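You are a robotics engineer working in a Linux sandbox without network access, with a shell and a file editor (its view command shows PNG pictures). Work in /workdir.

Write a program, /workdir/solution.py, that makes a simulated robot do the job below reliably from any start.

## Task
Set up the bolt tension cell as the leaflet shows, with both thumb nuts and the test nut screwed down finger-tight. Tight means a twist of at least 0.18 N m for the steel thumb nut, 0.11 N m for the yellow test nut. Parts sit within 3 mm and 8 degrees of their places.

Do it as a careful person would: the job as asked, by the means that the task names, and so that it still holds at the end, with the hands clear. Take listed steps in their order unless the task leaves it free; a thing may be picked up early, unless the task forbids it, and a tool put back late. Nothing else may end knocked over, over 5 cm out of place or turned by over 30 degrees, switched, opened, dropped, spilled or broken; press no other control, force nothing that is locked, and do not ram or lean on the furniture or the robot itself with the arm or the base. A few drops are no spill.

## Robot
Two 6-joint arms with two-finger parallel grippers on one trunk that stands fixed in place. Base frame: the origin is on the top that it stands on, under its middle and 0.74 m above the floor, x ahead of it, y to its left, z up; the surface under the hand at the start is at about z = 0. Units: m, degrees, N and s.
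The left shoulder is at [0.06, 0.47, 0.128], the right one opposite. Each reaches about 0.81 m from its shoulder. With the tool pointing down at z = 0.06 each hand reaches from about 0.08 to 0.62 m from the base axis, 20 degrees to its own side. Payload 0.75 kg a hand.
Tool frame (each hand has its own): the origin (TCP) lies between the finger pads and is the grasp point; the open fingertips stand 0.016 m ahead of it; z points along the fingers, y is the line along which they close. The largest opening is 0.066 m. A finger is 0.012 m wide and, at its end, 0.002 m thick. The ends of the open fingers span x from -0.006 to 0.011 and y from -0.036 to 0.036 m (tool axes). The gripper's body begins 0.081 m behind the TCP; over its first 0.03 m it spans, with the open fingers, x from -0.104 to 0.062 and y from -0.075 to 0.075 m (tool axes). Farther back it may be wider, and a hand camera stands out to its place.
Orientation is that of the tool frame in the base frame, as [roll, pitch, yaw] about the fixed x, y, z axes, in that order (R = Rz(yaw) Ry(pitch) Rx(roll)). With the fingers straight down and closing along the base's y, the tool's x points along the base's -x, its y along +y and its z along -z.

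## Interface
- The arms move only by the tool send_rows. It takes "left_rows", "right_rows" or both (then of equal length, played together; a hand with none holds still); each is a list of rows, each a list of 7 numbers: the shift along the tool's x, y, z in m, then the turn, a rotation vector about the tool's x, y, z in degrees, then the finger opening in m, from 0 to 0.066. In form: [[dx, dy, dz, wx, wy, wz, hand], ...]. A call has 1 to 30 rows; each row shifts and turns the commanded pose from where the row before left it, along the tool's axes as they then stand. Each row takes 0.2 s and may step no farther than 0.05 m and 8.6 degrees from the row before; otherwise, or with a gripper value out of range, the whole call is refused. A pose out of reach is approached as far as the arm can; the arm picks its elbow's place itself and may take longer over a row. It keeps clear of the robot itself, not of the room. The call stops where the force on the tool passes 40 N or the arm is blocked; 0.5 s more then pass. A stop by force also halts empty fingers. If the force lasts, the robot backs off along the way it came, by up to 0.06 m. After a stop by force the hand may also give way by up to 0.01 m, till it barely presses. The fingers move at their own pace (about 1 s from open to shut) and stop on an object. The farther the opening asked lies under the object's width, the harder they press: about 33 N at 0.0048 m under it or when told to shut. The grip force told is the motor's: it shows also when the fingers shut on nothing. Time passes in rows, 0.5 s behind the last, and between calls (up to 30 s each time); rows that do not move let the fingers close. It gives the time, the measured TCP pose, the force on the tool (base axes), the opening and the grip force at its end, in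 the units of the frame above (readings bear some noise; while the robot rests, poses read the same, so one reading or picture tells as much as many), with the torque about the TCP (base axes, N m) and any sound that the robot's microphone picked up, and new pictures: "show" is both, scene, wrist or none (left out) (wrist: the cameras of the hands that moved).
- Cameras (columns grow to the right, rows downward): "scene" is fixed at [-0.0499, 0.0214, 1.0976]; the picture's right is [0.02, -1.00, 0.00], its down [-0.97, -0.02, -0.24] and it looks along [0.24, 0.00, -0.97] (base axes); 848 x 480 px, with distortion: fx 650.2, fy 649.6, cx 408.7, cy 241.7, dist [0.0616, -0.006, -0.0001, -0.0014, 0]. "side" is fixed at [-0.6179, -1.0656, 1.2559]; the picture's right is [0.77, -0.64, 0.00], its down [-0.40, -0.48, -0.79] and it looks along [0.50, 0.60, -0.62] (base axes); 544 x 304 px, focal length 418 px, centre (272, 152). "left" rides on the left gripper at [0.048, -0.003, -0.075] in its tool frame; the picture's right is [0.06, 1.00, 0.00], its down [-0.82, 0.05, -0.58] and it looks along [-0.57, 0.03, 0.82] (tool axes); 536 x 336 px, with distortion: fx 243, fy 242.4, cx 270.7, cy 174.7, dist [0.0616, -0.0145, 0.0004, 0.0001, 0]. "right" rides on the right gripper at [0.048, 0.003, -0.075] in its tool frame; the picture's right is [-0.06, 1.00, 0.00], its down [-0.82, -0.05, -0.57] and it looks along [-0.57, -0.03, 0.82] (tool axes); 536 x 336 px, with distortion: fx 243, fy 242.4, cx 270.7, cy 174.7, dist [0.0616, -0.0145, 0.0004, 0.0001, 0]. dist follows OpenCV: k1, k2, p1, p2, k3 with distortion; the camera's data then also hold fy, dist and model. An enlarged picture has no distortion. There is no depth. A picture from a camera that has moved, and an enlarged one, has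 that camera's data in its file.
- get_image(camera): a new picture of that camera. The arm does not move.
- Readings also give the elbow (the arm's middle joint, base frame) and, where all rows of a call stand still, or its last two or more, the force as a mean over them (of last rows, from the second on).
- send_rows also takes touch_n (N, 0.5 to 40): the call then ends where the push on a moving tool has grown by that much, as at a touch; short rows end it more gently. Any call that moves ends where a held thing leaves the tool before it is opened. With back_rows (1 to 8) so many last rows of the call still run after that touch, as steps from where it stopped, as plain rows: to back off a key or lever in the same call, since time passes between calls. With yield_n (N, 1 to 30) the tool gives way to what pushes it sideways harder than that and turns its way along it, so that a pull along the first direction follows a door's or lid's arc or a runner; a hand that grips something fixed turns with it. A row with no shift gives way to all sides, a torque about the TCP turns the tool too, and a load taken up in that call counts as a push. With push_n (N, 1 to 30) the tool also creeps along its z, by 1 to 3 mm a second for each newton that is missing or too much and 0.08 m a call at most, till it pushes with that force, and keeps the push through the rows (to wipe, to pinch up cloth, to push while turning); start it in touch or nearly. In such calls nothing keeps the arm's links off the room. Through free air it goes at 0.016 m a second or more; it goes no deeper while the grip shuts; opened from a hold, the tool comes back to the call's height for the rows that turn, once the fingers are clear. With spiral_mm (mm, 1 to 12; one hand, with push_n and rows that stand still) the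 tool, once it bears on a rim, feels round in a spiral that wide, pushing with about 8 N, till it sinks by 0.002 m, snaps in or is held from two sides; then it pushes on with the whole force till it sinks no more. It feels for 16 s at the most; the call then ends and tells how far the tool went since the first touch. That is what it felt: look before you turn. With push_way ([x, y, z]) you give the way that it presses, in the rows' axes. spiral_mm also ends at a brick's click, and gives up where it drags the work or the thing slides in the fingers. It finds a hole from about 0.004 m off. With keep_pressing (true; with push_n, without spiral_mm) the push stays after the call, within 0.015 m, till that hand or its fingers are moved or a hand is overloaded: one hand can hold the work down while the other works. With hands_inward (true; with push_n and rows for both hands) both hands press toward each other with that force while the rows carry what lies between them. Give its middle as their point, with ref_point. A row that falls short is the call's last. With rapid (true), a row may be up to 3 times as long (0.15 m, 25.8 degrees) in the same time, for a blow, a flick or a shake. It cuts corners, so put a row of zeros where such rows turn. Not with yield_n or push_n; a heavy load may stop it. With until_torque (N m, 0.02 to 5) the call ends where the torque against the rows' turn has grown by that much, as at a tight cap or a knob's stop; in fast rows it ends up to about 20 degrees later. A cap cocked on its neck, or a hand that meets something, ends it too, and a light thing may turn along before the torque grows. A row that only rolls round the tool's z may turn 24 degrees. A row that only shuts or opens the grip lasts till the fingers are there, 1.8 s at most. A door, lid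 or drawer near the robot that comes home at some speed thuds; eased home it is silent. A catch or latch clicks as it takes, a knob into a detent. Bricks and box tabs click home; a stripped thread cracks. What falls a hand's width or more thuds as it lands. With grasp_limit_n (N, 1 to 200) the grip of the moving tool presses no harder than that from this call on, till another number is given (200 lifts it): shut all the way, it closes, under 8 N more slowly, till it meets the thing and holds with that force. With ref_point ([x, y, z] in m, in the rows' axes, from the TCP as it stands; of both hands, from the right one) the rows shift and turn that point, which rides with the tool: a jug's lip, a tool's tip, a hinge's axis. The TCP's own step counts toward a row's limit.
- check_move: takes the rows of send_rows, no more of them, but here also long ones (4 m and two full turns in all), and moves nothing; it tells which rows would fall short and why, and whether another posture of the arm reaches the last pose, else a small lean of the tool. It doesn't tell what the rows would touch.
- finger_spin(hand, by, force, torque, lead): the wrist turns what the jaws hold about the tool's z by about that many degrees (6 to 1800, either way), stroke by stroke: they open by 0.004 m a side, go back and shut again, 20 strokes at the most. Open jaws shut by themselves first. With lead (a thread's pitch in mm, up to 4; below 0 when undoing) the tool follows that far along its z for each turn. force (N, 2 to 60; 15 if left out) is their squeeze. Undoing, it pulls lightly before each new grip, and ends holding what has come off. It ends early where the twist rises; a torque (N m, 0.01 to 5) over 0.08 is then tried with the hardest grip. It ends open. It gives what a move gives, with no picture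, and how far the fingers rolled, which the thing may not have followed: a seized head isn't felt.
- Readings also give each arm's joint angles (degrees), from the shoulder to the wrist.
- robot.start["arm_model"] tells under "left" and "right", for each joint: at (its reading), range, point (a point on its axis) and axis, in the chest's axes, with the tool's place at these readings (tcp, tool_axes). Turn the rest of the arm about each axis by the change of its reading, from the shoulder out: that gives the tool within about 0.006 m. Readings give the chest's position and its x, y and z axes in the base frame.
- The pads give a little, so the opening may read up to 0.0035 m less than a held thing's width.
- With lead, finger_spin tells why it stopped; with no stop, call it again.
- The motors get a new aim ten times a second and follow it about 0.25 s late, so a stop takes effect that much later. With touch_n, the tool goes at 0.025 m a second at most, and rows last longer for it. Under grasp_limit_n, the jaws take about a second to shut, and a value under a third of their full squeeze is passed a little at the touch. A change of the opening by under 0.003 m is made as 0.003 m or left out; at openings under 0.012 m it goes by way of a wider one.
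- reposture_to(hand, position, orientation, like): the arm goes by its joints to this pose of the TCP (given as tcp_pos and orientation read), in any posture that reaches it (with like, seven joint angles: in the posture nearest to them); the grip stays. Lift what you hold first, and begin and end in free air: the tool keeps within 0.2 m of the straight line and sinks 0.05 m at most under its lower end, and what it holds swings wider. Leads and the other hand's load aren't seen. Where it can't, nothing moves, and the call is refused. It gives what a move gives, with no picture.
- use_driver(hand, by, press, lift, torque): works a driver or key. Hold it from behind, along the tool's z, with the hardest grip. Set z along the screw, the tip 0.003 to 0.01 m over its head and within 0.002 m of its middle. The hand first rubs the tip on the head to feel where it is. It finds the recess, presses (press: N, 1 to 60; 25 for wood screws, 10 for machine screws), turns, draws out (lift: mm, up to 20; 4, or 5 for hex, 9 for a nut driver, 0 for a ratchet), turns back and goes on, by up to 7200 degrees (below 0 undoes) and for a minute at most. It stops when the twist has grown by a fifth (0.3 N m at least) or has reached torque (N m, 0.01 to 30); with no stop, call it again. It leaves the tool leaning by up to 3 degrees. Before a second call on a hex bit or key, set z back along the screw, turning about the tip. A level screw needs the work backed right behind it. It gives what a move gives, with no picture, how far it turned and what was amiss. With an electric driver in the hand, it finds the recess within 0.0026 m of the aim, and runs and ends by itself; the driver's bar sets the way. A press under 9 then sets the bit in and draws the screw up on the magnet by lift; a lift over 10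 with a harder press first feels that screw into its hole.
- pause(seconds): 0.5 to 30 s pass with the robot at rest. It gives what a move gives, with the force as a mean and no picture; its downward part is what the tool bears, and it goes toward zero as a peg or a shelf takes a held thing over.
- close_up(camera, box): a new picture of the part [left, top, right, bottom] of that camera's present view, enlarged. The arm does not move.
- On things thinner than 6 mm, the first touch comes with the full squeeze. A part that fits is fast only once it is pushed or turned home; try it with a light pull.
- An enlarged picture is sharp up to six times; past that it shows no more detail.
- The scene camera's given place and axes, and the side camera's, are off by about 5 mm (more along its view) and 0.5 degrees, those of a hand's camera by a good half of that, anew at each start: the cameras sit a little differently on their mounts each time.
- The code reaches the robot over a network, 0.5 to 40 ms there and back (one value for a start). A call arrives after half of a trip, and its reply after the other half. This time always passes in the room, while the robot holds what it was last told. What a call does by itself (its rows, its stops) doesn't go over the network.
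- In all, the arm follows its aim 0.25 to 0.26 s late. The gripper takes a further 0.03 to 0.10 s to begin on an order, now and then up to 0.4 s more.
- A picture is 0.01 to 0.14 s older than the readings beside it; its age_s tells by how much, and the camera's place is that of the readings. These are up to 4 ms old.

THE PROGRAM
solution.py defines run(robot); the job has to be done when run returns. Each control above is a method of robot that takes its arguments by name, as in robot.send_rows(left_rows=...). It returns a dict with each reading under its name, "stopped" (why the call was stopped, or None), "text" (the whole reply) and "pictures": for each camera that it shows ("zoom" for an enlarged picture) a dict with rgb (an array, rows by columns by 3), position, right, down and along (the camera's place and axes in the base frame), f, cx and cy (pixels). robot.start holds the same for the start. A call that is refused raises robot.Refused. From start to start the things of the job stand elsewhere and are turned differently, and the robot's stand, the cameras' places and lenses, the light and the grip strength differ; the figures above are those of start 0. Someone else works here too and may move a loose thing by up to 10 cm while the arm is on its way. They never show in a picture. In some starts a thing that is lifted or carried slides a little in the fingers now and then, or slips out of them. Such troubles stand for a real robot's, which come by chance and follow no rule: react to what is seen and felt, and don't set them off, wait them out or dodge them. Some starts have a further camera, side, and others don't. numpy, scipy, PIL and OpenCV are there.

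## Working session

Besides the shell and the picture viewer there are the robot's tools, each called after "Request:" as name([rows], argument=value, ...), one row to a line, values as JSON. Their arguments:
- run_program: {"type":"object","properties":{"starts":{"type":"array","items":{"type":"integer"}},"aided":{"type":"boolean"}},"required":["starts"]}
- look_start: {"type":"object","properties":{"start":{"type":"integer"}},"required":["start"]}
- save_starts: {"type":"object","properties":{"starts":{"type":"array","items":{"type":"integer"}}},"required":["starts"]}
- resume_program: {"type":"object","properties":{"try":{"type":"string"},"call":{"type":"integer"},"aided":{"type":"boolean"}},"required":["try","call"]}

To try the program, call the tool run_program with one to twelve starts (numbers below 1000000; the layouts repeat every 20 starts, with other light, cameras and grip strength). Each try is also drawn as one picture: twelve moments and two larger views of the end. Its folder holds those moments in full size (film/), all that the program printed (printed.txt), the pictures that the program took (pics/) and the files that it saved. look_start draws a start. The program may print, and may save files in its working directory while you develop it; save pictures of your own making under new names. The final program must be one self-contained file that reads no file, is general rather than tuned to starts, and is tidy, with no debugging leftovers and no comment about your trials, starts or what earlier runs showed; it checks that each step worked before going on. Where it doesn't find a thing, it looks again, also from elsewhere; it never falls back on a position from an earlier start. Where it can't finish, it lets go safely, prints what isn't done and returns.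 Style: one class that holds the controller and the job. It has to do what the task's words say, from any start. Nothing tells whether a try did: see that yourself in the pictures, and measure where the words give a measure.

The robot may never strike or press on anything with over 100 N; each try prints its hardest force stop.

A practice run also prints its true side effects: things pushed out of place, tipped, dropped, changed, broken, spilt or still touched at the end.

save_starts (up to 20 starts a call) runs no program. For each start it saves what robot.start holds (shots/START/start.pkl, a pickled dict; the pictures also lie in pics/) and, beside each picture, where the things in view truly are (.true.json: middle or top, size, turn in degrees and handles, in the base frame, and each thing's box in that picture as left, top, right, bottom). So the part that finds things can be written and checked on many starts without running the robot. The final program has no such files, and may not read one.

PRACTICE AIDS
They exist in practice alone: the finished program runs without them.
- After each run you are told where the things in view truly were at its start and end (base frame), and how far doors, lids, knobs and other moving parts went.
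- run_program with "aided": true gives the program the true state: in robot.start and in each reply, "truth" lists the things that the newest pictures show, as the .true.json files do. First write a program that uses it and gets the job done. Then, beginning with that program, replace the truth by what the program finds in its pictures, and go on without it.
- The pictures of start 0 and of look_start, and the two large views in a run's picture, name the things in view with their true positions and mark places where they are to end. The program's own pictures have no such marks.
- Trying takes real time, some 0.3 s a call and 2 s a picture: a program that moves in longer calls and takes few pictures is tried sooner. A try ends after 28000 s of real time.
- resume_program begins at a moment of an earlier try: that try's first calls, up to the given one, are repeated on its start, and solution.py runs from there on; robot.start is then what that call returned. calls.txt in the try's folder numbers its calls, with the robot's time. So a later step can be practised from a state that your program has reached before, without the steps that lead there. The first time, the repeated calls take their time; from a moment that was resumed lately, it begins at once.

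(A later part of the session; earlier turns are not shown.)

Request:
run_program(starts=[41,43,44,48,49,55,57,59])

```text
start 41: the program ran to its end; ended at 1305 s after 819 calls; force stops 0; side effects: none; picture: runs/017_start41/film.png
truly, at the start (base frame, m): bolt head holder middle [0.211, 0.219, 0.024], turned 20.0 degrees; yellow test bolt middle [0.414, 0.097, 0.046], turned -3.0 degrees; load cell ring middle [0.398, 0.199, 0.023], turned 41.0 degrees; cell spacer sleeve middle [0.279, 0.126, 0.031], turned 130.0 degrees; cell spacer sleeve middle [0.201, -0.148, 0.031], turned -48.0 degrees; bearing plate middle [0.365, -0.235, 0.025], turned -90.0 degrees; brass bolt bush middle [0.314, 0.341, 0.024], turned 57.0 degrees; hardened washer middle [0.27, -0.185, 0.023], turned -90.0 degrees; steel thumb nut middle [0.201, 0.281, 0.02], turned 65.0 degrees; steel thumb nut middle [0.233, -0.404, 0.02], turned 6.0 degrees; yellow test nut middle [0.416, -0.308, 0.017], turned -131.0 degrees; tension cell base middle [0.31, -0.035, 0.05], turned -90.0 degrees; tension cell work board middle [0.31, -0.035, 0.013], turned -90.0 degrees; tension cell leaflet middle [0.545, -0.035, 0.133], turned -90.0 degrees
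truly, at the end (base frame, m): bolt head holder middle [0.311, -0.035, 0.036], turned -91.0 degrees; yellow test bolt middle [0.311, -0.035, 0.074], turned -37.0 degrees; load cell ring middle [0.311, -0.035, 0.059], turned 20.0 degrees; cell spacer sleeve middle [0.311, 0.02, 0.053], turned 130.0 degrees; cell spacer sleeve middle [0.31, -0.089, 0.053], turned -54.0 degrees; bearing plate middle [0.311, -0.035, 0.076], turned -90.0 degrees; brass bolt bush middle [0.311, -0.035, 0.082], turned 33.0 degrees; hardened washer middle [0.311, -0.035, 0.096], turned -88.0 degrees; steel thumb nut middle [0.311, 0.02, 0.089], turned 68.0 degrees; steel thumb nut middle [0.311, -0.09, 0.089], turned 57.0 degrees; yellow test nut middle [0.311, -0.034, 0.103], turned 111.0 degrees; orange cloth middle [0.279, -0.532, 0.022], its own corners [[0.346, -0.505, 0.017], [0.326, -0.617, 0.022], [0.333, -0.561, 0.052], [0.242, -0.446, 0.001]], 22% lying open
The cell is built and its three nuts are tight.

start 43: the program ran to its end; ended at 871 s after 566 calls; force stops 1, the hardest at 42 N; side effects: none; picture: runs/017_start43/film.png
truly, at the start (base frame, m): bolt head holder middle [0.193, -0.027, 0.024], turned 88.0 degrees; yellow test bolt middle [0.42, 0.163, 0.046], turned -161.0 degrees; load cell ring middle [0.365, 0.286, 0.023], turned 18.0 degrees; cell spacer sleeve middle [0.232, 0.029, 0.031], turned -40.0 degrees; cell spacer sleeve middle [0.224, -0.384, 0.031], turned -50.0 degrees; bearing plate middle [0.365, -0.235, 0.025], turned -90.0 degrees; brass bolt bush middle [0.342, 0.349, 0.024], turned 26.0 degrees; hardened washer middle [0.27, -0.185, 0.023], turned -90.0 degrees; steel thumb nut middle [0.295, 0.362, 0.02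], turned 126.0 degrees; steel thumb nut middle [0.259, -0.327, 0.02], turned -42.0 degrees; yellow test nut middle [0.415, -0.266, 0.017], turned -95.0 degrees; tension cell base middle [0.31, -0.035, 0.05], turned -90.0 degrees; tension cell work board middle [0.31, -0.035, 0.013], turned -90.0 degrees; tension cell leaflet middle [0.545, -0.035, 0.133], turned -90.0 degrees
truly, at the end (base frame, m): bolt head holder middle [0.324, -0.049, 0.036], turned 89.0 degrees; yellow test bolt middle [0.325, -0.049, 0.074], turned 149.0 degrees; load cell ring middle [0.325, -0.049, 0.059], turned -14.0 degrees; bearing plate middle [0.324, -0.05, 0.076], turned -91.0 degrees; brass bolt bush middle [0.36, 0.335, 0.024], turned 25.0 degrees; hardened washer middle [0.282, -0.198, 0.023], turned -91.0 degrees; steel thumb nut middle [0.325, 0.006, 0.089], turned 93.0 degrees; steel thumb nut middle [0.269, -0.34, 0.02], turned -42.0 degrees; yellow test nut middle [0.426, -0.281, 0.017], turned -96.0 degrees; orange cloth middle [0.279, -0.532, 0.022], its own corners [[0.346, -0.505, 0.017], [0.326, -0.617, 0.022], [0.333, -0.561, 0.052], [0.243, -0.448, 0.001]], 21% lying open
thumb nut: the left arm stopped: stopped in row 21 (left hand): the force on the tool passed its limit at 42 N (the readings are from after the stop); the commanded pose is now the measured one
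thumb nut: the left arm stopped: stopped in row 2 (left hand): the held thing left the tool; the commanded pose is now the measured one
thumb nut: the left arm stopped: stopped in row 16 (left hand): the held thing left the tool; the commanded pose is now the measured one
thumb nut: the left arm stopped: stopped in row 23 (left hand): the held thing left the tool; the commanded pose is now the measured one
thumb nut: the thumb nut is not where it was expected
thumb nut: no arm can take the thumb nut where it is
thumb nut: no arm can take the thumb nut where it is
thumb nut: no arm can take the thumb nut where it is
thumb nut: no arm can take the thumb nut where it is
thumb nut: no arm can take the thumb nut where it is
thumb nut: no arm can take the thumb nut where it is
Giving up: the thumb nut could not be fitted
Not done: thumb nut, thumb nut, bush, washer, test nut

start 44: the program ran to its end; ended at 2503 s after 1511 calls; force stops 0; side effects: none; picture: runs/017_start44/film.png
truly, at the start (base frame, m): bolt head holder middle [0.183, 0.247, 0.024], turned 65.0 degrees; yellow test bolt middle [0.403, -0.108, 0.046], turned -41.0 degrees; load cell ring middle [0.457, 0.219, 0.018], turned -178.0 degrees; cell spacer sleeve middle [0.209, 0.045, 0.031], turned 19.0 degrees; cell spacer sleeve middle [0.194, -0.194, 0.031], turned -157.0 degrees; bearing plate middle [0.365, -0.235, 0.025], turned -90.0 degrees; brass bolt bush middle [0.318, 0.34, 0.024], turned -30.0 degrees; hardened washer middle [0.27, -0.185, 0.023], turned -90.0 degrees; steel thumb nut middle [0.217, 0.301, 0.02], turned 86.0 degrees; steel thumb nut middle [0.187, -0.29, 0.02], turned -115.0 degrees; yellow test nut middle [0.402, -0.367, 0.017], turned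 -124.0 degrees; tension cell base middle [0.31, -0.035, 0.05], turned -90.0 degrees; tension cell work board middle [0.31, -0.035, 0.013], turned -90.0 degrees; tension cell leaflet middle [0.545, -0.035, 0.133], turned -90.0 degrees
truly, at the end (base frame, m): bolt head holder middle [0.311, -0.035, 0.036], turned 89.0 degrees; yellow test bolt middle [0.311, -0.034, 0.074], turned -36.0 degrees; load cell ring middle [0.311, -0.034, 0.059], turned 149.0 degrees; cell spacer sleeve middle [0.312, 0.02, 0.053], turned 34.0 degrees; cell spacer sleeve middle [0.311, -0.089, 0.053], turned -157.0 degrees; bearing plate middle [0.311, -0.035, 0.076], turned -90.0 degrees; brass bolt bush middle [0.312, -0.035, 0.082], turned -144.0 degrees; hardened washer middle [0.311, -0.035, 0.096], turned -78.0 degrees; steel thumb nut middle [0.311, 0.02, 0.089], turned 90.0 degrees; steel thumb nut middle [0.311, -0.09, 0.089], turned -101.0 degrees; yellow test nut middle [0.311, -0.034, 0.103], turned -130.0 degrees; orange cloth middle [0.279, -0.532, 0.022], its own corners [[0.346, -0.505, 0.017], [0.326, -0.617, 0.022], [0.333, -0.561, 0.052], [0.242, -0.446, 0.001]], 22% lying open
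thumb nut: the thumb nut is not where it was expected
bush: the bush does not go home
bush: a pose is out of the left arm's reach
bush: a pose is out of the left arm's reach
bush: a pose is out of the left arm's reach
bush: a pose is out of the left arm's reach
bush: a pose is out of the left arm's reach
bush: the bush does not go home
test nut: the test nut sits askew in the fingers
test nut: the test nut is not where it was expected
test nut: the test nut sits askew in the fingers
test nut: the test nut sits askew in the fingers
test nut: the test nut sits askew in the fingers
test nut: the test nut is not where it was expected
test nut: the test nut sits askew in the fingers
test nut: the test nut is not where it was expected
The cell is built and its three nuts are tight.

start 48: the program ran to its end; ended at 827 s after 516 calls; force stops 0; side effects: none; picture: runs/017_start48/film.png
truly, at the start (base frame, m): bolt head holder middle [0.251, 0.094, 0.024], turned -95.0 degrees; yellow test bolt middle [0.42, 0.034, 0.046], turned -101.0 degrees; load cell ring middle [0.348, 0.364, 0.023], turned -107.0 degrees; cell spacer sleeve middle [0.157, 0.095, 0.009], turned -90.0 degrees; cell spacer sleeve middle [0.219, -0.323, 0.031], turned -50.0 degrees; bearing plate middle [0.365, -0.235, 0.025], turned -90.0 degrees; brass bolt bush middle [0.4, 0.208, 0.024], turned 108.0 degrees; hardened washer middle [0.27, -0.185, 0.023], turned -90.0 degrees; steel thumb nut middle [0.254, 0.288, 0.02], turned -167.0 degrees; steel thumb nut middle [0.212, -0.223, 0.02], turned 23.0 degrees; yellow test nut middle [0.36, -0.419, 0.017], turned 143.0 degrees; tension cell base middle [0.31, -0.035, 0.05], turned -90.0 degrees; tension cell work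 board middle [0.31, -0.035, 0.013], turned -90.0 degrees; tension cell leaflet middle [0.548, -0.056, 0.133], turned -91.0 degrees
truly, at the end (base frame, m): bolt head holder middle [0.319, -0.047, 0.036], turned -91.0 degrees; yellow test bolt middle [0.319, -0.047, 0.074], turned -91.0 degrees; load cell ring middle [0.319, -0.047, 0.059], turned -147.0 degrees; cell spacer sleeve middle [0.319, 0.009, 0.053], turned 41.0 degrees; bearing plate middle [0.318, -0.047, 0.076], turned -91.0 degrees; brass bolt bush middle [0.409, 0.197, 0.024], turned 108.0 degrees; hardened washer middle [0.277, -0.195, 0.023], turned -90.0 degrees; steel thumb nut middle [0.319, 0.009, 0.089], turned -178.0 degrees; steel thumb nut middle [0.323, 0.082, 0.02], turned -146.0 degrees; yellow test nut middle [0.366, -0.43, 0.017], turned 143.0 degrees; orange cloth middle [0.279, -0.532, 0.022], its own corners [[0.346, -0.505, 0.017], [0.326, -0.617, 0.022], [0.333, -0.561, 0.052], [0.242, -0.447, 0.001]], 21% lying open
thumb nut: the left arm stopped: stopped in row 27 (left hand): the held thing left the tool; the commanded pose is now the measured one
thumb nut: the thumb nut is not where it was expected
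thumb nut: the thumb nut is not where it was expected
thumb nut: a pose is out of the right arm's reach
thumb nut: a pose is out of the right arm's reach
thumb nut: a pose is out of the right arm's reach
thumb nut: a pose is out of the right arm's reach
thumb nut: the thumb nut is not where it was expected
thumb nut: no arm can take the thumb nut where it is
thumb nut: no arm can take the thumb nut where it is
thumb nut: no arm can take the thumb nut where it is
Giving up: the thumb nut could not be fitted
Not done: thumb nut, thumb nut, bush, washer, test nut

start 49: the program ran to its end; ended at 1019 s after 683 calls; force stops 0; side effects: none; picture: runs/017_start49/film.png
truly, at the start (base frame, m): bolt head holder middle [0.207, 0.076, 0.024], turned 91.0 degrees; yellow test bolt middle [0.386, 0.156, 0.046], turned 100.0 degrees; load cell ring middle [0.403, 0.293, 0.023], turned 8.0 degrees; cell spacer sleeve middle [0.219, 0.13, 0.031], turned 22.0 degrees; cell spacer sleeve middle [0.326, -0.245, 0.031], turned -164.0 degrees; bearing plate middle [0.365, -0.135, 0.025], turned -90.0 degrees; brass bolt bush middle [0.42, 0.392, 0.024], turned 61.0 degrees; hardened washer middle [0.27, -0.085, 0.023], turned -90.0 degrees; steel thumb nut middle [0.298, 0.437, 0.02], turned -156.0 degrees; steel thumb nut middle [0.167, -0.1, 0.013], turned -90.0 degrees; yellow test nut middle [0.392, -0.349, 0.005], turned 158.0 degrees; tension cell base middle [0.31, 0.065, 0.05], turned -90.0 degrees; tension cell work board middle [0.31, 0.065, 0.013], turned -90.0 degrees; tension cell leaflet middle [0.545, 0.065, 0.133], turned -90.0 degrees; orange cloth middle [0.279, -0.432, 0.022], its own corners [[0.346, -0.405, 0.017], [0.326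, -0.517, 0.022], [0.333, -0.461, 0.052], [0.242, -0.346, 0.001]], 22% lying open
truly, at the end (base frame, m): bolt head holder middle [0.327, 0.058, 0.036], turned 88.0 degrees; yellow test bolt middle [0.327, 0.058, 0.074], turned 89.0 degrees; load cell ring middle [0.327, 0.057, 0.059], turned 0.0 degrees; cell spacer sleeve middle [0.329, 0.112, 0.053], turned 33.0 degrees; cell spacer sleeve middle [0.326, 0.002, 0.053], turned -148.0 degrees; bearing plate middle [0.327, 0.057, 0.076], turned -92.0 degrees; brass bolt bush middle [0.444, 0.382, 0.024], turned 60.0 degrees; hardened washer middle [0.283, -0.091, 0.023], turned -91.0 degrees; steel thumb nut middle [0.329, 0.113, 0.089], turned -170.0 degrees; steel thumb nut middle [0.167, -0.1, 0.013], turned -90.0 degrees; yellow test nut middle [0.392, -0.353, 0.005], turned 150.0 degrees; orange cloth middle [0.279, -0.432, 0.021], its own corners [[0.346, -0.405, 0.017], [0.326, -0.517, 0.022], [0.333, -0.461, 0.052], [0.242, -0.346, 0.001]], 22% lying open
ring: the left arm stopped: stopped in row 13 (left hand): the held thing left the tool; the commanded pose is now the measured one
plate: the right arm stopped: stopped in row 7 (right hand): the held thing left the tool; the commanded pose is now the measured one
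thumb nut: the left arm stopped: stopped in row 11 (left hand): the held thing left the tool; the commanded pose is now the measured one
thumb nut: the left arm stopped: stopped in row 18 (left hand): the held thing left the tool; the commanded pose is now the measured one
thumb nut: the left arm stopped: stopped in row 23 (left hand): the held thing left the tool; the commanded pose is now the measured one
thumb nut: the thumb nut is not where it was expected
thumb nut: the thumb nut is not where it was expected
thumb nut: the left arm stopped: stopped in row 8 (left hand): the held thing left the tool; the commanded pose is now the measured one
thumb nut: the thumb nut is not where it was expected
thumb nut: the left arm stopped: stopped in row 16 (left hand): the held thing left the tool; the commanded pose is now the measured one
thumb nut: the left arm stopped: stopped in row 17 (left hand): the held thing left the tool; the commanded pose is now the measured one
thumb nut: the thumb nut is not where it was expected
thumb nut: no arm can take the thumb nut where it is
Giving up: the thumb nut could not be fitted
Not done: thumb nut, thumb nut, bush, washer, test nut

start 55: the program ran to its end; ended at 1842 s after 1221 calls; force stops 0; side effects: none; picture: runs/017_start55/film.png
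truly, at the start (base frame, m): bolt head holder middle [0.155, 0.196, 0.014], turned 85.0 degrees; yellow test bolt middle [0.402, -0.041, 0.046], turned -169.0 degrees; load cell ring middle [0.378, 0.23, 0.023], turned 115.0 degrees; cell spacer sleeve middle [0.262, 0.085, 0.031], turned -151.0 degrees; cell spacer sleeve middle [0.197, -0.253, 0.031], turned 7.0 degrees; bearing plate middle [0.365, -0.235, 0.025], turned -90.0 degrees; brass bolt bush middle [0.439, 0.255, 0.024], turned 126.0 degrees; hardened washer middle [0.27, -0.185, 0.023], turned -90.0 degrees; steel thumb nut middle [0.288, 0.32, 0.02], turned -113.0 degrees; steel thumb nut middle [0.308, -0.39, 0.02], turned 107.0 degrees; yellow test nut middle [0.416, -0.276, 0.017], turned 112.0 degrees; tension cell base middle [0.31, -0.035, 0.05], turned -90.0 degrees; tension cell work board middle [0.31, -0.035, 0.013], turned -90.0 degrees; tension cell leaflet middle [0.545, -0.035, 0.133], turned -90.0 degrees
truly, at the end (base frame, m): bolt head holder middle [0.31, -0.034, 0.036], turned 89.0 degrees; yellow test bolt middle [0.31, -0.034, 0.075], turned -157.0 degrees; load cell ring middle [0.31, -0.033, 0.059], turned 89.0 degrees; cell spacer sleeve middle [0.31, 0.021, 0.053], turned -150.0 degrees; cell spacer sleeve middle [0.309, -0.089, 0.053], turned 7.0 degrees; bearing plate middle [0.31, -0.034, 0.076], turned -90.0 degrees; brass bolt bush middle [0.31, -0.034, 0.082], turned -30.0 degrees; hardened washer middle [0.31, -0.034, 0.096], turned -90.0 degrees; steel thumb nut middle [0.31, 0.021, 0.089], turned -140.0 degrees; steel thumb nut middle [0.31, -0.089, 0.089], turned 164.0 degrees; yellow test nut middle [0.31, -0.034, 0.104], turned -129.0 degrees; orange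 cloth middle [0.279, -0.532, 0.022], its own corners [[0.346, -0.505, 0.017], [0.326, -0.617, 0.022], [0.333, -0.561, 0.052], [0.242, -0.446, 0.001]], 22% lying open
plate: the right arm stopped: stopped in row 14 (right hand): the held thing left the tool; the commanded pose is now the measured one
plate: the right arm stopped: stopped in row 8 (right hand): the held thing left the tool; the commanded pose is now the measured one
bush: the bush does not go home
bush: the bush does not go home
bush: the right arm stopped: stopped in row 6 (right hand): the held thing left the tool; the commanded pose is now the measured one
The cell is built and its three nuts are tight.

start 57: the program ran to its end; ended at 1808 s after 1078 calls; force stops 0; side effects: none; picture: runs/017_start57/film.png
truly, at the start (base frame, m): bolt head holder middle [0.245, 0.255, 0.024], turned 66.0 degrees; yellow test bolt middle [0.384, -0.125, 0.046], turned -5.0 degrees; load cell ring middle [0.398, 0.219, 0.023], turned 85.0 degrees; cell spacer sleeve middle [0.29, 0.16, 0.031], turned -52.0 degrees; cell spacer sleeve middle [0.24, -0.369, 0.031], turned -149.0 degrees; bearing plate middle [0.365, -0.235, 0.025], turned -90.0 degrees; brass bolt bush middle [0.405, 0.322, 0.024], turned 116.0 degrees; hardened washer middle [0.27, -0.185, 0.023], turned -90.0 degrees; steel thumb nut middle [0.265, 0.345, 0.02], turned 16.0 degrees; steel thumb nut middle [0.217, -0.28, 0.02], turned 51.0 degrees; yellow test nut middle [0.363, -0.382, 0.017], turned -154.0 degrees; tension cell base middle [0.31, -0.035, 0.05], turned -90.0 degrees; tension cell work board middle [0.31, -0.035, 0.013], turned -90.0 degrees; tension cell leaflet middle [0.549, -0.03, 0.133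], turned -90.0 degrees
truly, at the end (base frame, m): bolt head holder middle [0.312, -0.026, 0.036], turned 89.0 degrees; yellow test bolt middle [0.312, -0.026, 0.075], turned 24.0 degrees; load cell ring middle [0.312, -0.026, 0.059], turned 55.0 degrees; cell spacer sleeve middle [0.312, 0.029, 0.053], turned -64.0 degrees; cell spacer sleeve middle [0.311, -0.081, 0.053], turned -117.0 degrees; bearing plate middle [0.311, -0.027, 0.076], turned -90.0 degrees; brass bolt bush middle [0.312, -0.026, 0.082], turned 51.0 degrees; hardened washer middle [0.312, -0.026, 0.096], turned -76.0 degrees; steel thumb nut middle [0.312, 0.029, 0.089], turned 6.0 degrees; steel thumb nut middle [0.312, -0.081, 0.089], turned 70.0 degrees; yellow test nut middle [0.313, -0.026, 0.104], turned -126.0 degrees; orange cloth middle [0.279, -0.532, 0.022], its own corners [[0.346, -0.505, 0.017], [0.326, -0.617, 0.022], [0.333, -0.561, 0.052], [0.242, -0.446, 0.001]], 22% lying open
thumb nut: the right arm stopped: stopped in row 9 (right hand): the held thing left the tool; the commanded pose is now the measured one
thumb nut: the right arm stopped: stopped in row 15 (right hand): the held thing left the tool; the commanded pose is now the measured one
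thumb nut: the right arm stopped: stopped in row 12 (right hand): the held thing left the tool; the commanded pose is now the measured one
thumb nut: the right arm stopped: stopped in row 17 (right hand): the held thing left the tool; the commanded pose is now the measured one
thumb nut: the right arm stopped: stopped in row 2 (right hand): the held thing left the tool; the commanded pose is now the measured one
thumb nut: the right arm stopped: stopped in row 17 (right hand): the held thing left the tool; the commanded pose is now the measured one
bush: the bush does not go home
test nut: the test nut sits askew in the fingers
The cell is built and its three nuts are tight.

start 59: the program ran to its end; ended at 899 s after 632 calls; force stops 0; side effects: none; picture: runs/017_start59/film.png
truly, at the start (base frame, m): bolt head holder middle [0.188, -0.012, 0.024], turned 28.0 degrees; yellow test bolt middle [0.387, -0.005, 0.046], turned 53.0 degrees; load cell ring middle [0.418, 0.175, 0.023], turned -74.0 degrees; cell spacer sleeve middle [0.187, -0.071, 0.031], turned -139.0 degrees; cell spacer sleeve middle [0.266, -0.19, 0.031], turned 145.0 degrees; bearing plate middle [0.365, -0.285, 0.025], turned -90.0 degrees; brass bolt bush middle [0.472, 0.245, 0.011], turned 91.0 degrees; hardened washer middle [0.27, -0.235, 0.023], turned -90.0 degrees; steel thumb nut middle [0.268, 0.24, 0.02], turned -166.0 degrees; steel thumb nut middle [0.203, -0.235, 0.02], turned 52.0 degrees; yellow test nut middle [0.45, -0.388, 0.009], turned -92.0 degrees; tension cell base middle [0.31, -0.085, 0.05], turned -90.0 degrees; tension cell work board middle [0.31, -0.085, 0.013], turned -90.0 degrees; tension cell leaflet middle [0.547, -0.091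, 0.133], turned -90.0 degrees
truly, at the end (base frame, m): bolt head holder middle [0.31, -0.085, 0.036], turned 90.0 degrees; yellow test bolt middle [0.31, -0.085, 0.074], turned 30.0 degrees; load cell ring middle [0.311, -0.085, 0.059], turned -115.0 degrees; cell spacer sleeve middle [0.31, -0.029, 0.053], turned -154.0 degrees; cell spacer sleeve middle [0.31, -0.14, 0.053], turned 147.0 degrees; bearing plate middle [0.31, -0.085, 0.076], turned -90.0 degrees; brass bolt bush middle [0.472, 0.245, 0.011], turned 91.0 degrees; hardened washer middle [0.27, -0.235, 0.023], turned -90.0 degrees; steel thumb nut middle [0.31, -0.029, 0.089], turned 168.0 degrees; steel thumb nut middle [0.321, -0.134, 0.092], turned -94.0 degrees; yellow test nut middle [0.45, -0.388, 0.009], turned -92.0 degrees; orange cloth middle [0.279, -0.582, 0.022], its own corners [[0.346, -0.555, 0.017], [0.326, -0.667, 0.022], [0.333, -0.611, 0.052], [0.242, -0.496, 0.001]], 22% lying open
thumb nut: the thumb nut is not where it was expected
thumb nut: the thumb nut is not where it was expected
thumb nut: no arm can take the thumb nut where it is
thumb nut: no arm can take the thumb nut where it is
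thumb nut: no arm can take the thumb nut where it is
thumb nut: no arm can take the thumb nut where it is
thumb nut: no arm can take the thumb nut where it is
thumb nut: no arm can take the thumb nut where it is
thumb nut: no arm can take the thumb nut where it is
thumb nut: no arm can take the thumb nut where it is
thumb nut: no arm can take the thumb nut where it is
thumb nut: no arm can take the thumb nut where it is
Giving up: the thumb nut could not be fitted
Not done: thumb nut, bush, washer, test nut
```

```bash
cd /workdir; grep -n "checkpoint\|END" runs/017_start41/say.txt | cut -c1-100; awk '/checkpoint thumb nut/{c++} c==1' runs/017_start43/say.txt | grep -v "creep\|blob\|still" | cut -c1-190 | head -70
```

```text
45:[63] == checkpoint holder t 132.1 cpu 49
80:[98] == checkpoint bolt t 185.5 cpu 59
108:[126] == checkpoint ring t 221.1 cpu 65
137:[155] == checkpoint sleeve t 264.1 cpu 73
175:[191] == checkpoint sleeve t 309.6 cpu 81
198:[217] == checkpoint plate t 356.8 cpu 89
237:[254] == checkpoint thumb nut t 403.5 cpu 99
315:[358] == checkpoint thumb nut t 581.5 cpu 116
413:[481] == checkpoint bush t 784.8 cpu 138
562:[624] == checkpoint washer t 1004.4 cpu 168
619:[676] == checkpoint test nut t 1070.0 cpu 179
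742:[819] END t 1304.7 cpu 207
[318] == checkpoint thumb nut t 482.4 cpu 127
[318] plan thumb nut direct left 0.0 [-24.5   -2.97 134.29   0.    48.68   4.59] [-60.52  35.89  60.69  -0.    83.42  -0.01] [316.97  15.52  88.75]
[322]   look left 0.8 1022 [-0.43 -0.56  0.17  0.03 -0.04  0.18] [0.57 0.15 0.2  0.13 0.14 0.05]
[322]   inspect thumb nut 0.74 [-0.    0.01  0.02  0.04  0.03  0.  ]
[325]   look left 0.78 1152 [-0.37 -0.22  0.25  0.02 -0.    0.01] [0.52 0.09 0.15 0.12 0.12 0.06]
[325]   inspect thumb nut 0.73 [ 0.01 -0.   -0.04  0.05  0.02 -0.  ]
[326]  grasp miss [ 0.52 -0.3   0.4   0.08 -0.05  0.19]
[327]  width 24.6 26
[330]   held 0.74 [-0.09  0.05  0.37 -0.23 -0.06  0.  ]
[330]   look left 0.85 341 [ 0.12 -0.04  0.2  -0.03 -0.02 -0.04] [0.5  0.1  0.23 0.13 0.13 0.11]
[334]   held 0.71 [-0.12  0.03  0.2   0.09 -0.14  0.  ]
[334]   look left 0.82 1107 [ 0.32 -0.88 -0.27 -0.06 -0.43  0.08] [0.08 0.08 0.08 0.04 0.04 0.04]
[337]   held 0.72 [ 0.05 -0.   -0.04  0.11  0.24 -0.  ]
[337]   look left 0.85 979 [-0.4  -0.   -0.11  0.01 -0.16 -0.07] [0.09 0.09 0.07 0.04 0.05 0.05]
[340]   twisted 294 of 295 False 0.04
[346]   look left 0.78 2615 [ 0.32 -0.4  -0.34  0.04 -0.45  0.06] [0.08 0.11 0.1  0.05 0.04 0.03]
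[346]   inspect thumb nut 0.69 [ 0.01  0.    0.05  0.12 -0.02  0.01]
[346]  released thumb nut [-54.98   0.04  94.81   0.6    0.69 -79.74]
[351]   look left 0.79 2005 [-0.03 -0.77 -0.14  0.   -0.51  0.08] [0.09 0.07 0.07 0.04 0.04 0.04]
[351]   inspect thumb nut 0.69 [ 0.   -0.02  0.03 -0.   -0.02  0.01]
[354]   look left 0.8 1895 [ 0.14  0.18 -0.02 -0.04 -0.01 -0.01] [0.07 0.07 0.07 0.03 0.04 0.04]
[354]   inspect thumb nut 0.71 [ 0.01  0.01 -0.01  0.04 -0.05  0.03]
[354]  nut [-0.36 -0.08  5.35]
[355]  width 24.6 26
[357]   twisted 299 of 300 False 0.01
[362]   look left 0.79 1829 [-0.24 -0.07 -0.09 -0.04 -0.1  -0.48] [0.07 0.06 0.07 0.03 0.04 0.04]
[362]   inspect thumb nut 0.71 [-0.    0.    0.    0.01 -0.   -0.03]
[362]  nut [-0.39 -0.16  4.28]
[363]  width 24.5 26
[365]   twisted 300 of 301 False 0.0
[370]   look left 0.8 1851 [ 0.04 -0.    0.03  0.05  0.03  0.14] [0.06 0.06 0.06 0.03 0.04 0.04]
[370]   inspect thumb nut 0.7 [ 0.    0.   -0.01 -0.   -0.01 -0.01]
[370]  nut [-0.29  0.06  3.22]
[371]  width 24.6 26
[373]   twisted 300 of 300 False 0.03
[378]   look left 0.79 1827 [ 0.16  0.29  0.17 -0.04 -0.09 -0.37] [0.06 0.06 0.07 0.03 0.04 0.04]
[378]   inspect thumb nut 0.68 [-0.    0.   -0.    0.01  0.03 -0.03]
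[378]  nut [-0.31  0.17  2.2 ]
[381]  width 24.6 26
[383]   twisted 301 of 301 False 0.06
[388]   look left 0.8 1830 [-0.22 -0.1  -0.03  0.01  0.06  0.07] [0.06 0.06 0.06 0.03 0.04 0.04]
[388]   inspect thumb nut 0.7 [ 0.02 -0.04  0.05 -0.11 -0.16  0.05]
[388]  nut [-0.15  0.07  1.29]
[392]  width 24.6 26
[394]   twisted 169 of 170 False 0.07
[399]   look left 0.8 1851 [ 0.17  0.43 -0.16 -0.09  0.06 -0.18] [0.06 0.06 0.07 0.03 0.04 0.03]
[399]   inspect thumb nut 0.72 [-0.02  0.01 -0.01  0.01  0.11 -0.06]
[399]  nut [-0.14  0.34  0.42]
[402]  width 24.6 26
[404]   twisted 169 of 170 False 0.03
[409]   look left 0.81 1844 [-0.2  -0.04 -0.48 -0.04 -0.01  0.16] [0.05 0.06 0.06 0.03 0.04 0.03]
[409]   inspect thumb nut 0.75 [ 0.01 -0.02  0.02 -0.04 -0.03  0.01]
[409]  nut [-0.07  0.27 -0.18]
[414]  width 24.5 26
[416]   twisted 169 of 170 False 0.22
[421]   look left 0.79 1834 [-0.15  0.07 -0.02 -0.05 -0.16 -0.45] [0.06 0.06 0.08 0.04 0.04 0.04]
[421]   inspect thumb nut 0.69 [-0.01  0.01 -0.02  0.02  0.04 -0.  ]
[421]  nut [-0.22  0.4  -0.61]
[425]  width 24.6 26
[427] !! recover  stopped in row 21 (left hand): the force on the tool passed its limit at 42 N (the readings are from after the stop); the commanded pose is now the measured one
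[427] == checkpoint recover t 673.4 cpu 144
[432] board [323.41 -45.75   0.  ] (0.7201636000536593, 872)
[441]   look left 0.79 1952 [-2.19  2.77 -0.57  0.06  0.09  0.7 ] [0.05 0.05 0.07 0.03 0.03 0.04]
[441]   inspect thumb nut 0.69 [-0.01 -0.03  0.05 -0.09  0.21 -0.08]
[444]   look left 0.81 1825 [-0.45  0.85  0.05  0.02 -0.03 -0.02] [0.04 0.05 0.06 0.03 0.03 0.04]
[444]   inspect thumb nut 0.7 [-0.02 -0.01  0.   -0.03  0.1  -0.04]
[444]  nut [-0.12  0.4  -0.86]
[449]  width 24.6 26
[451]   twisted 102 of 170 True -0.05
[452] !! recover  stopped in row 2 (left hand): the held thing left the tool; the commanded pose is now the measured one
```

```bash
cd /workdir && for s in 41 43 44 48 49 55 57 59; do echo "== $s"; grep -E "checkpoint (thumb|test|recover)| nut \[|twisted|recover  " runs/017_start$s/say.txt | sed -E 's/\[([0-9]+)\] +nut \[ *[^ ]+ +[^ ]+ +([^ ]+) *\]/z\2/; s/\[[0-9]+\] +twisted (-?[0-9]+) of ([0-9]+) False (.*)/\1\/\2 \3;/;  s/\[([0-9]+)\] +twisted (-?[0-9]+) of ([0-9]+) True (.*)/[\1]\2\/\3 STOP;/; s/.*checkpoint recover.*//; s/\[([0-9]+)\] == checkpoint (....).*/\n\2[\1]:/; s/\[([0-9]+)\] !! recover.*left the tool.*/LEFT[\1]/; s/\[([0-9]+)\] !! recover.*force.*/FORCE[\1]/; s/\[([0-9]+)\] !! recover.*/REC[\1]/' | tr '\n' ' ' | sed -E 's/ (thum|test)/\n\1/g' | cut -c1-700; echo; done
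```

```text
== 41
[10]  found
thumb nut [196.45 280.53  19.55] 0 0.8 [14]  found
thumb nut [ 229.63 -405.51   19.55] 0 0.72 [21]  found
test nut [ 412.51 -308.93   17.4 ] 0 0.83 
thum[254]: 292/292 0.01; [283]  released
thumb nut [-54.96  -0.02  94.55   0.63  -0.05   0.01] z4.99 288/289 0.01; z4.24 300/301 0.03; z3.06 300/301 0.07; z2.11 299/300 0.03; z1.12 169/170 0.09; z0.48 169/170 0.02; z-0.07 [350]121/170 STOP; [353]3/25 STOP; 
thum[358]: 301/301 0.03; [397]  released
thumb nut [54.71 -0.25 94.39  0.24  0.93 -0.02] z5.32 299/299 0.03; z4.48 300/301 0.03; z3.32 300/301 0.03; z2.37 298/298 0.02; z1.42 169/170 0.09; z1.04 170/170 0.04; z0.42 [473]142/170 STOP; [476]19/25 STOP; 
test[676]: 302/303 0.04; [727]  released
test nut [ -0.19  -0.49 110.09  -0.1   -0.58  93.87] z6.39 300/301 0.0; z4.8 300/301 0.03; z3.32 301/301 0.02; z2.08 169/170 0.05; z1.27 170/170 0.03; z0.24 170/170 0.02; z-0.36 [810]106/170 STOP; [813]3/25 STOP; 

== 43
[6]  found
thumb nut [ 262.94 -331.22   19.55] 0 0.77 [9]  found
thumb nut [304.97 358.37  19.55] 0 0.67 [34]  found
test nut [ 419.68 -271.51   17.4 ] 0 0.79 
thum[318]: 294/295 0.04; [346]  released
thumb nut [-54.98   0.04  94.81   0.6    0.69 -79.74] z5.35 299/300 0.01; z4.28 300/301 0.0; z3.22 300/300 0.03; z2.2 301/301 0.06; z1.29 169/170 0.07; z0.42 169/170 0.03; z-0.18 169/170 0.22; z-0.61 FORCE[427]  z-0.86 [451]102/170 STOP; LEFT[452]  z-0.58 169/170 0.26; z-0.32 LEFT[486]  z-0.81 LEFT[507]  REC[521]  [536]  found
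thumb nut [ 475.4  -223.86   13.72] 96 0.67 REC[536]  REC[542]  REC[548]  REC[554]  REC[560]  

== 44
[8]  found
thumb nut [217.07 301.94  19.55] 0 0.77 [20]  found
thumb nut [ 188.19 -289.78   19.55] 0 0.71 [23]  found
test nut [ 403.32 -366.28   17.4 ] 0 0.79 
thum[249]: REC[253]  [263]  found
thumb nut [273.38 219.4   19.55] 0 0.78 294/294 0.04; [291]  released
thumb nut [-54.91  -0.07  94.61   0.64   0.13   0.02] z4.99 290/291 0.06; z4.1 300/300 -0.01; z3.15 300/300 0.07; z2.1 300/301 0.04; z1.11 169/170 0.03; z0.69 170/170 0.06; z-0.19 [357]139/170 STOP; [360]2/25 STOP; 
thum[365]: 293/294 0.08; [395]  released
thumb nut [54.66 -0.26 94.47 -0.15  0.73 -0.02] z5.47 292/293 0.06; z4.62 299/300 0.03; z3.62 300/301 0.01; z2.57 299/299 -0.01; z1.62 169/170 0.04; z1.19 169/170 0.02; z0.32 [461]135/170 STOP; [464]1/25 STOP; REC[625]  REC[678]  REC[753]  REC[815]  REC[894]  REC[969]  REC[1120]  
test[1195]: REC[1214]  REC[1225]  [1232]  found
test nut [ 305.39 -239.61   17.4 ] 0 0.82 REC[1250]  [1261]  released
test nut [171.9   -7.03  18.38   0.46  -0.19  -8.55] REC[1284]  [1295]  released
test nut [173.92  -8.57  18.15   0.47  -0.71 162.18] REC[1319]  REC[1332]  [1339]  found
test nut [ 307.18 -238.27   17.4 ] 0 0.83 REC[1361]  REC[1373]  [1380]  found
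test nut [ 307.8  -235.67   17.4 ] 0 0.84 295/295 0.05; [1432]  released
test nut [ -0.09  -0.51 110.04   0.29  -0.28  40.17] z6.34 300/300 0.04; z4.93 299/300 0.04; z3.53 300/300 0.02; z1.85 170/170 -0.01; z1.04 170/170 0.07; z0.32 170/170 0.03; z-0.34 [1502]112/170 STOP; [1505]2/25 STOP; 

== 48
[6]  found
thumb nut [261.54 288.63  19.55] 0 0.76 [10]  found
thumb nut [ 216.87 -223.1    19.55] 0 0.83 [15]  found
test nut [ 363.98 -420.04   17.4 ] 0 0.81 
thum[272]: 296/297 0.08; [303]  released
thumb nut [-54.92  -0.17  94.07   1.08  -0.27   0.1 ] z4.89 289/289 0.06; z3.64 300/300 0.04; z2.67 300/300 0.05; z1.67 300/301 0.05; z0.75 169/170 0.03; z0.12 169/170 0.03; z-0.7 169/170 0.13; z-0.75 LEFT[377]  REC[391]  [408]  found
thumb nut [ 482.23 -252.04   13.19] 87 0.7 302/303 0.02; REC[459]  REC[461]  REC[463]  REC[465]  REC[467]  [479]  found
thumb nut [321.18  93.27  19.55] 0 0.78 REC[483]  [504]  found
thumb nut [ 490.7  -154.27   13.05] 90 0.67 REC[504]  REC[510]  

== 49
[6]  found
thumb nut [294.58 435.69  19.55] 0 0.75 [10]  found
thumb nut [ 164.2  -101.17   13.02] 90 0.64 [20]  found
test nut [ 389.29 -350.57    5.4 ] 0 0.85 LEFT[129]  LEFT[239]  
thum[279]: 294/295 0.03; [314]  released
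thumb nut [-55.13  -0.1   94.52   0.58   1.35  -0.04] z5.32 299/299 0.03; z4.4 301/301 0.08; z3.36 300/301 0.0; z2.23 300/301 0.04; z1.42 169/170 0.05; z0.91 169/170 0.04; z0.13 [398]152/170 STOP; 23/25 0.11; z-0.37 LEFT[413]  z-0.18 LEFT[433]  z-0.78 LEFT[454]  [465]  found
thumb nut [157.16 -95.76  13.04] 90 0.66 REC[469]  [474]  found
thumb nut [307.26 116.97  87.36] 12 0.73 REC[485]  [490]  found
thumb nut [306.2  119.74  97.17] 3 0.78 LEFT[509]  [514]  found
thumb nut [305.7  120.17  94.51] 2 0.72 REC[525]  [530]  found
thumb nut [306.89 116.09  87.39] 0 0.71 z-0.49 LEFT[548]  z-0.44 LEFT[571]  [582]  found
thumb nut [150.97 -97.49  13.04] 90 0.65 [584]  found
test nut [ 382.03 -345.56    5.4 ] 0 0.79 z-0.64 [598]163/170 STOP; [601]5/25 STOP; REC[606]  [683]  found
thumb nut [474.09 -27.52  13.05] 90 0.58 

== 55
[6]  found
thumb nut [285.39 326.32  19.55] 0 0.78 [13]  found
thumb nut [ 307.41 -384.25   19.55] 0 0.79 [48]  found
test nut [ 415.1  -269.86   17.4 ] 0 0.82 LEFT[300]  LEFT[327]  
thum[340]: 289/290 0.07; [382]  released
thumb nut [-55.07   0.01  94.73   1.14   1.06   0.01] z5. 287/288 0.05; z4.1 301/302 0.07; z3.04 299/300 0.06; z2.17 299/300 0.07; z1.19 169/170 0.03; z0.68 169/170 0.03; z-0.02 [465]148/170 STOP; [468]2/25 STOP; 
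thum[473]: 290/291 0.04; [502]  released
thumb nut [54.86  0.2  94.48  0.55  0.32 -3.55] z5.51 300/301 0.04; z4.65 300/301 0.02; z3.53 300/300 0.01; z2.56 300/300 0.04; z1.48 170/170 0.05; z0.93 169/170 0.05; z0.41 [573]119/170 STOP; [576]21/25 STOP; REC[709]  REC[900]  LEFT[927]  
test[1113]: 291/292 0.04; [1141]  released
test nut [ -0.36   0.06 110.34   0.14  -0.26 -75.87] z6.44 300/300 0.07; z5.02 300/300 0.03; z3.57 301/302 -0.01; z2.01 169/170 0.04; z1.34 170/170 0.05; z0.64 170/170 0.05; z-0.13 [1212]116/170 STOP; [1215]3/25 STOP; 

== 57
[9]  found
test nut [ 364.08 -378.01   17.4 ] 0 0.72 [10]  found
thumb nut [ 217.39 -276.47   19.55] 0 0.78 [11]  found
thumb nut [262.82 349.59  19.55] 0 0.79 
thum[237]: 297/297 0.02; [272]  released
thumb nut [-54.89  -0.09  94.3    1.2    0.25 -81.63] z4.86 300/300 0.03; z3.86 300/301 0.04; z2.76 300/300 -0.03; z1.77 300/300 0.05; z0.63 170/170 0.05; z0.08 170/170 0.05; z-0.37 [334]125/170 STOP; [337]11/25 STOP; 
thum[342]: 292/293 0.0; [378]  released
thumb nut [54.81 -0.25 94.2   0.22  0.83 -0.1 ] z5.25 290/291 0.04; z4.54 300/300 0.04; z3.31 300/301 0.04; z2.39 300/301 0.04; z1.47 170/170 0.01; z1.08 170/170 0.01; z0.4 169/170 0.2; z0.09 [462]42/170 STOP; 24/25 0.15; z-0.32 [477]38/170 STOP; LEFT[480]  z0.02 [500]37/170 STOP; 23/25 0.1; z-0.25 LEFT[515]  z-0.04 [535]37/170 STOP; 24/25 0.11; z-0.1 [550]123/170 STOP; LEFT[553]  z-0.16 LEFT[573]  z-0.14 [594]63/170 STOP; 24/25 0.11; LEFT[598]  z-0.1 LEFT[618]  z-0.07 [637]131/170 STOP; [640]11/25 STOP; REC[788]  
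test[914]: REC[950]  [962]  released
test nut [206.41  -5.03  17.59   1.22  -1.44 -30.78] 293/294 0.02; [993]  released
test nut [   0.06   -0.69  110.14    0.53    0.69 -137.96] z5.9 299/300 0.07; z4.46 302/302 0.02; z3.2 300/300 0.05; z1.73 169/170 0.03; z1.05 170/170 0.04; z0.21 170/170 0.05; z0.02 [1069]110/170 STOP; [1072]2/25 STOP; 

== 59
[6]  found
thumb nut [273.18 236.24  19.55] 0 0.75 [10]  found
test nut [ 455.17 -392.53    9.  ] 90 0.8 [17]  found
thumb nut [ 207.91 -239.06   19.55] 0 0.85 
thum[238]: [259]  released
thumb nut [ -89.21 -104.09   20.32    0.      0.43   60.03] 294/294 0.02; [292]  released
thumb nut [-54.95  -0.48  93.93  -1.57   0.15  -0.01] z4.65 289/290 0.06; z3.18 300/300 0.01; z2.53 300/301 0.02; z1.75 300/300 0.06; z0.87 169/170 0.05; z0.37 170/170 0.06; z-0.39 [363]134/170 STOP; [366]2/25 STOP; 
thum[371]: 293/293 0.0; REC[427]  [504]  found
thumb nut [ 310.81 -164.6    47.05] 90 0.6 REC[510]  [587]  found
thumb nut [ 467.75 -301.22   13.18] 87 0.57 REC[587]  REC[592]  REC[597]  REC[602]  REC[607]  REC[612]  REC[617]  REC[622]  REC[627]  
```

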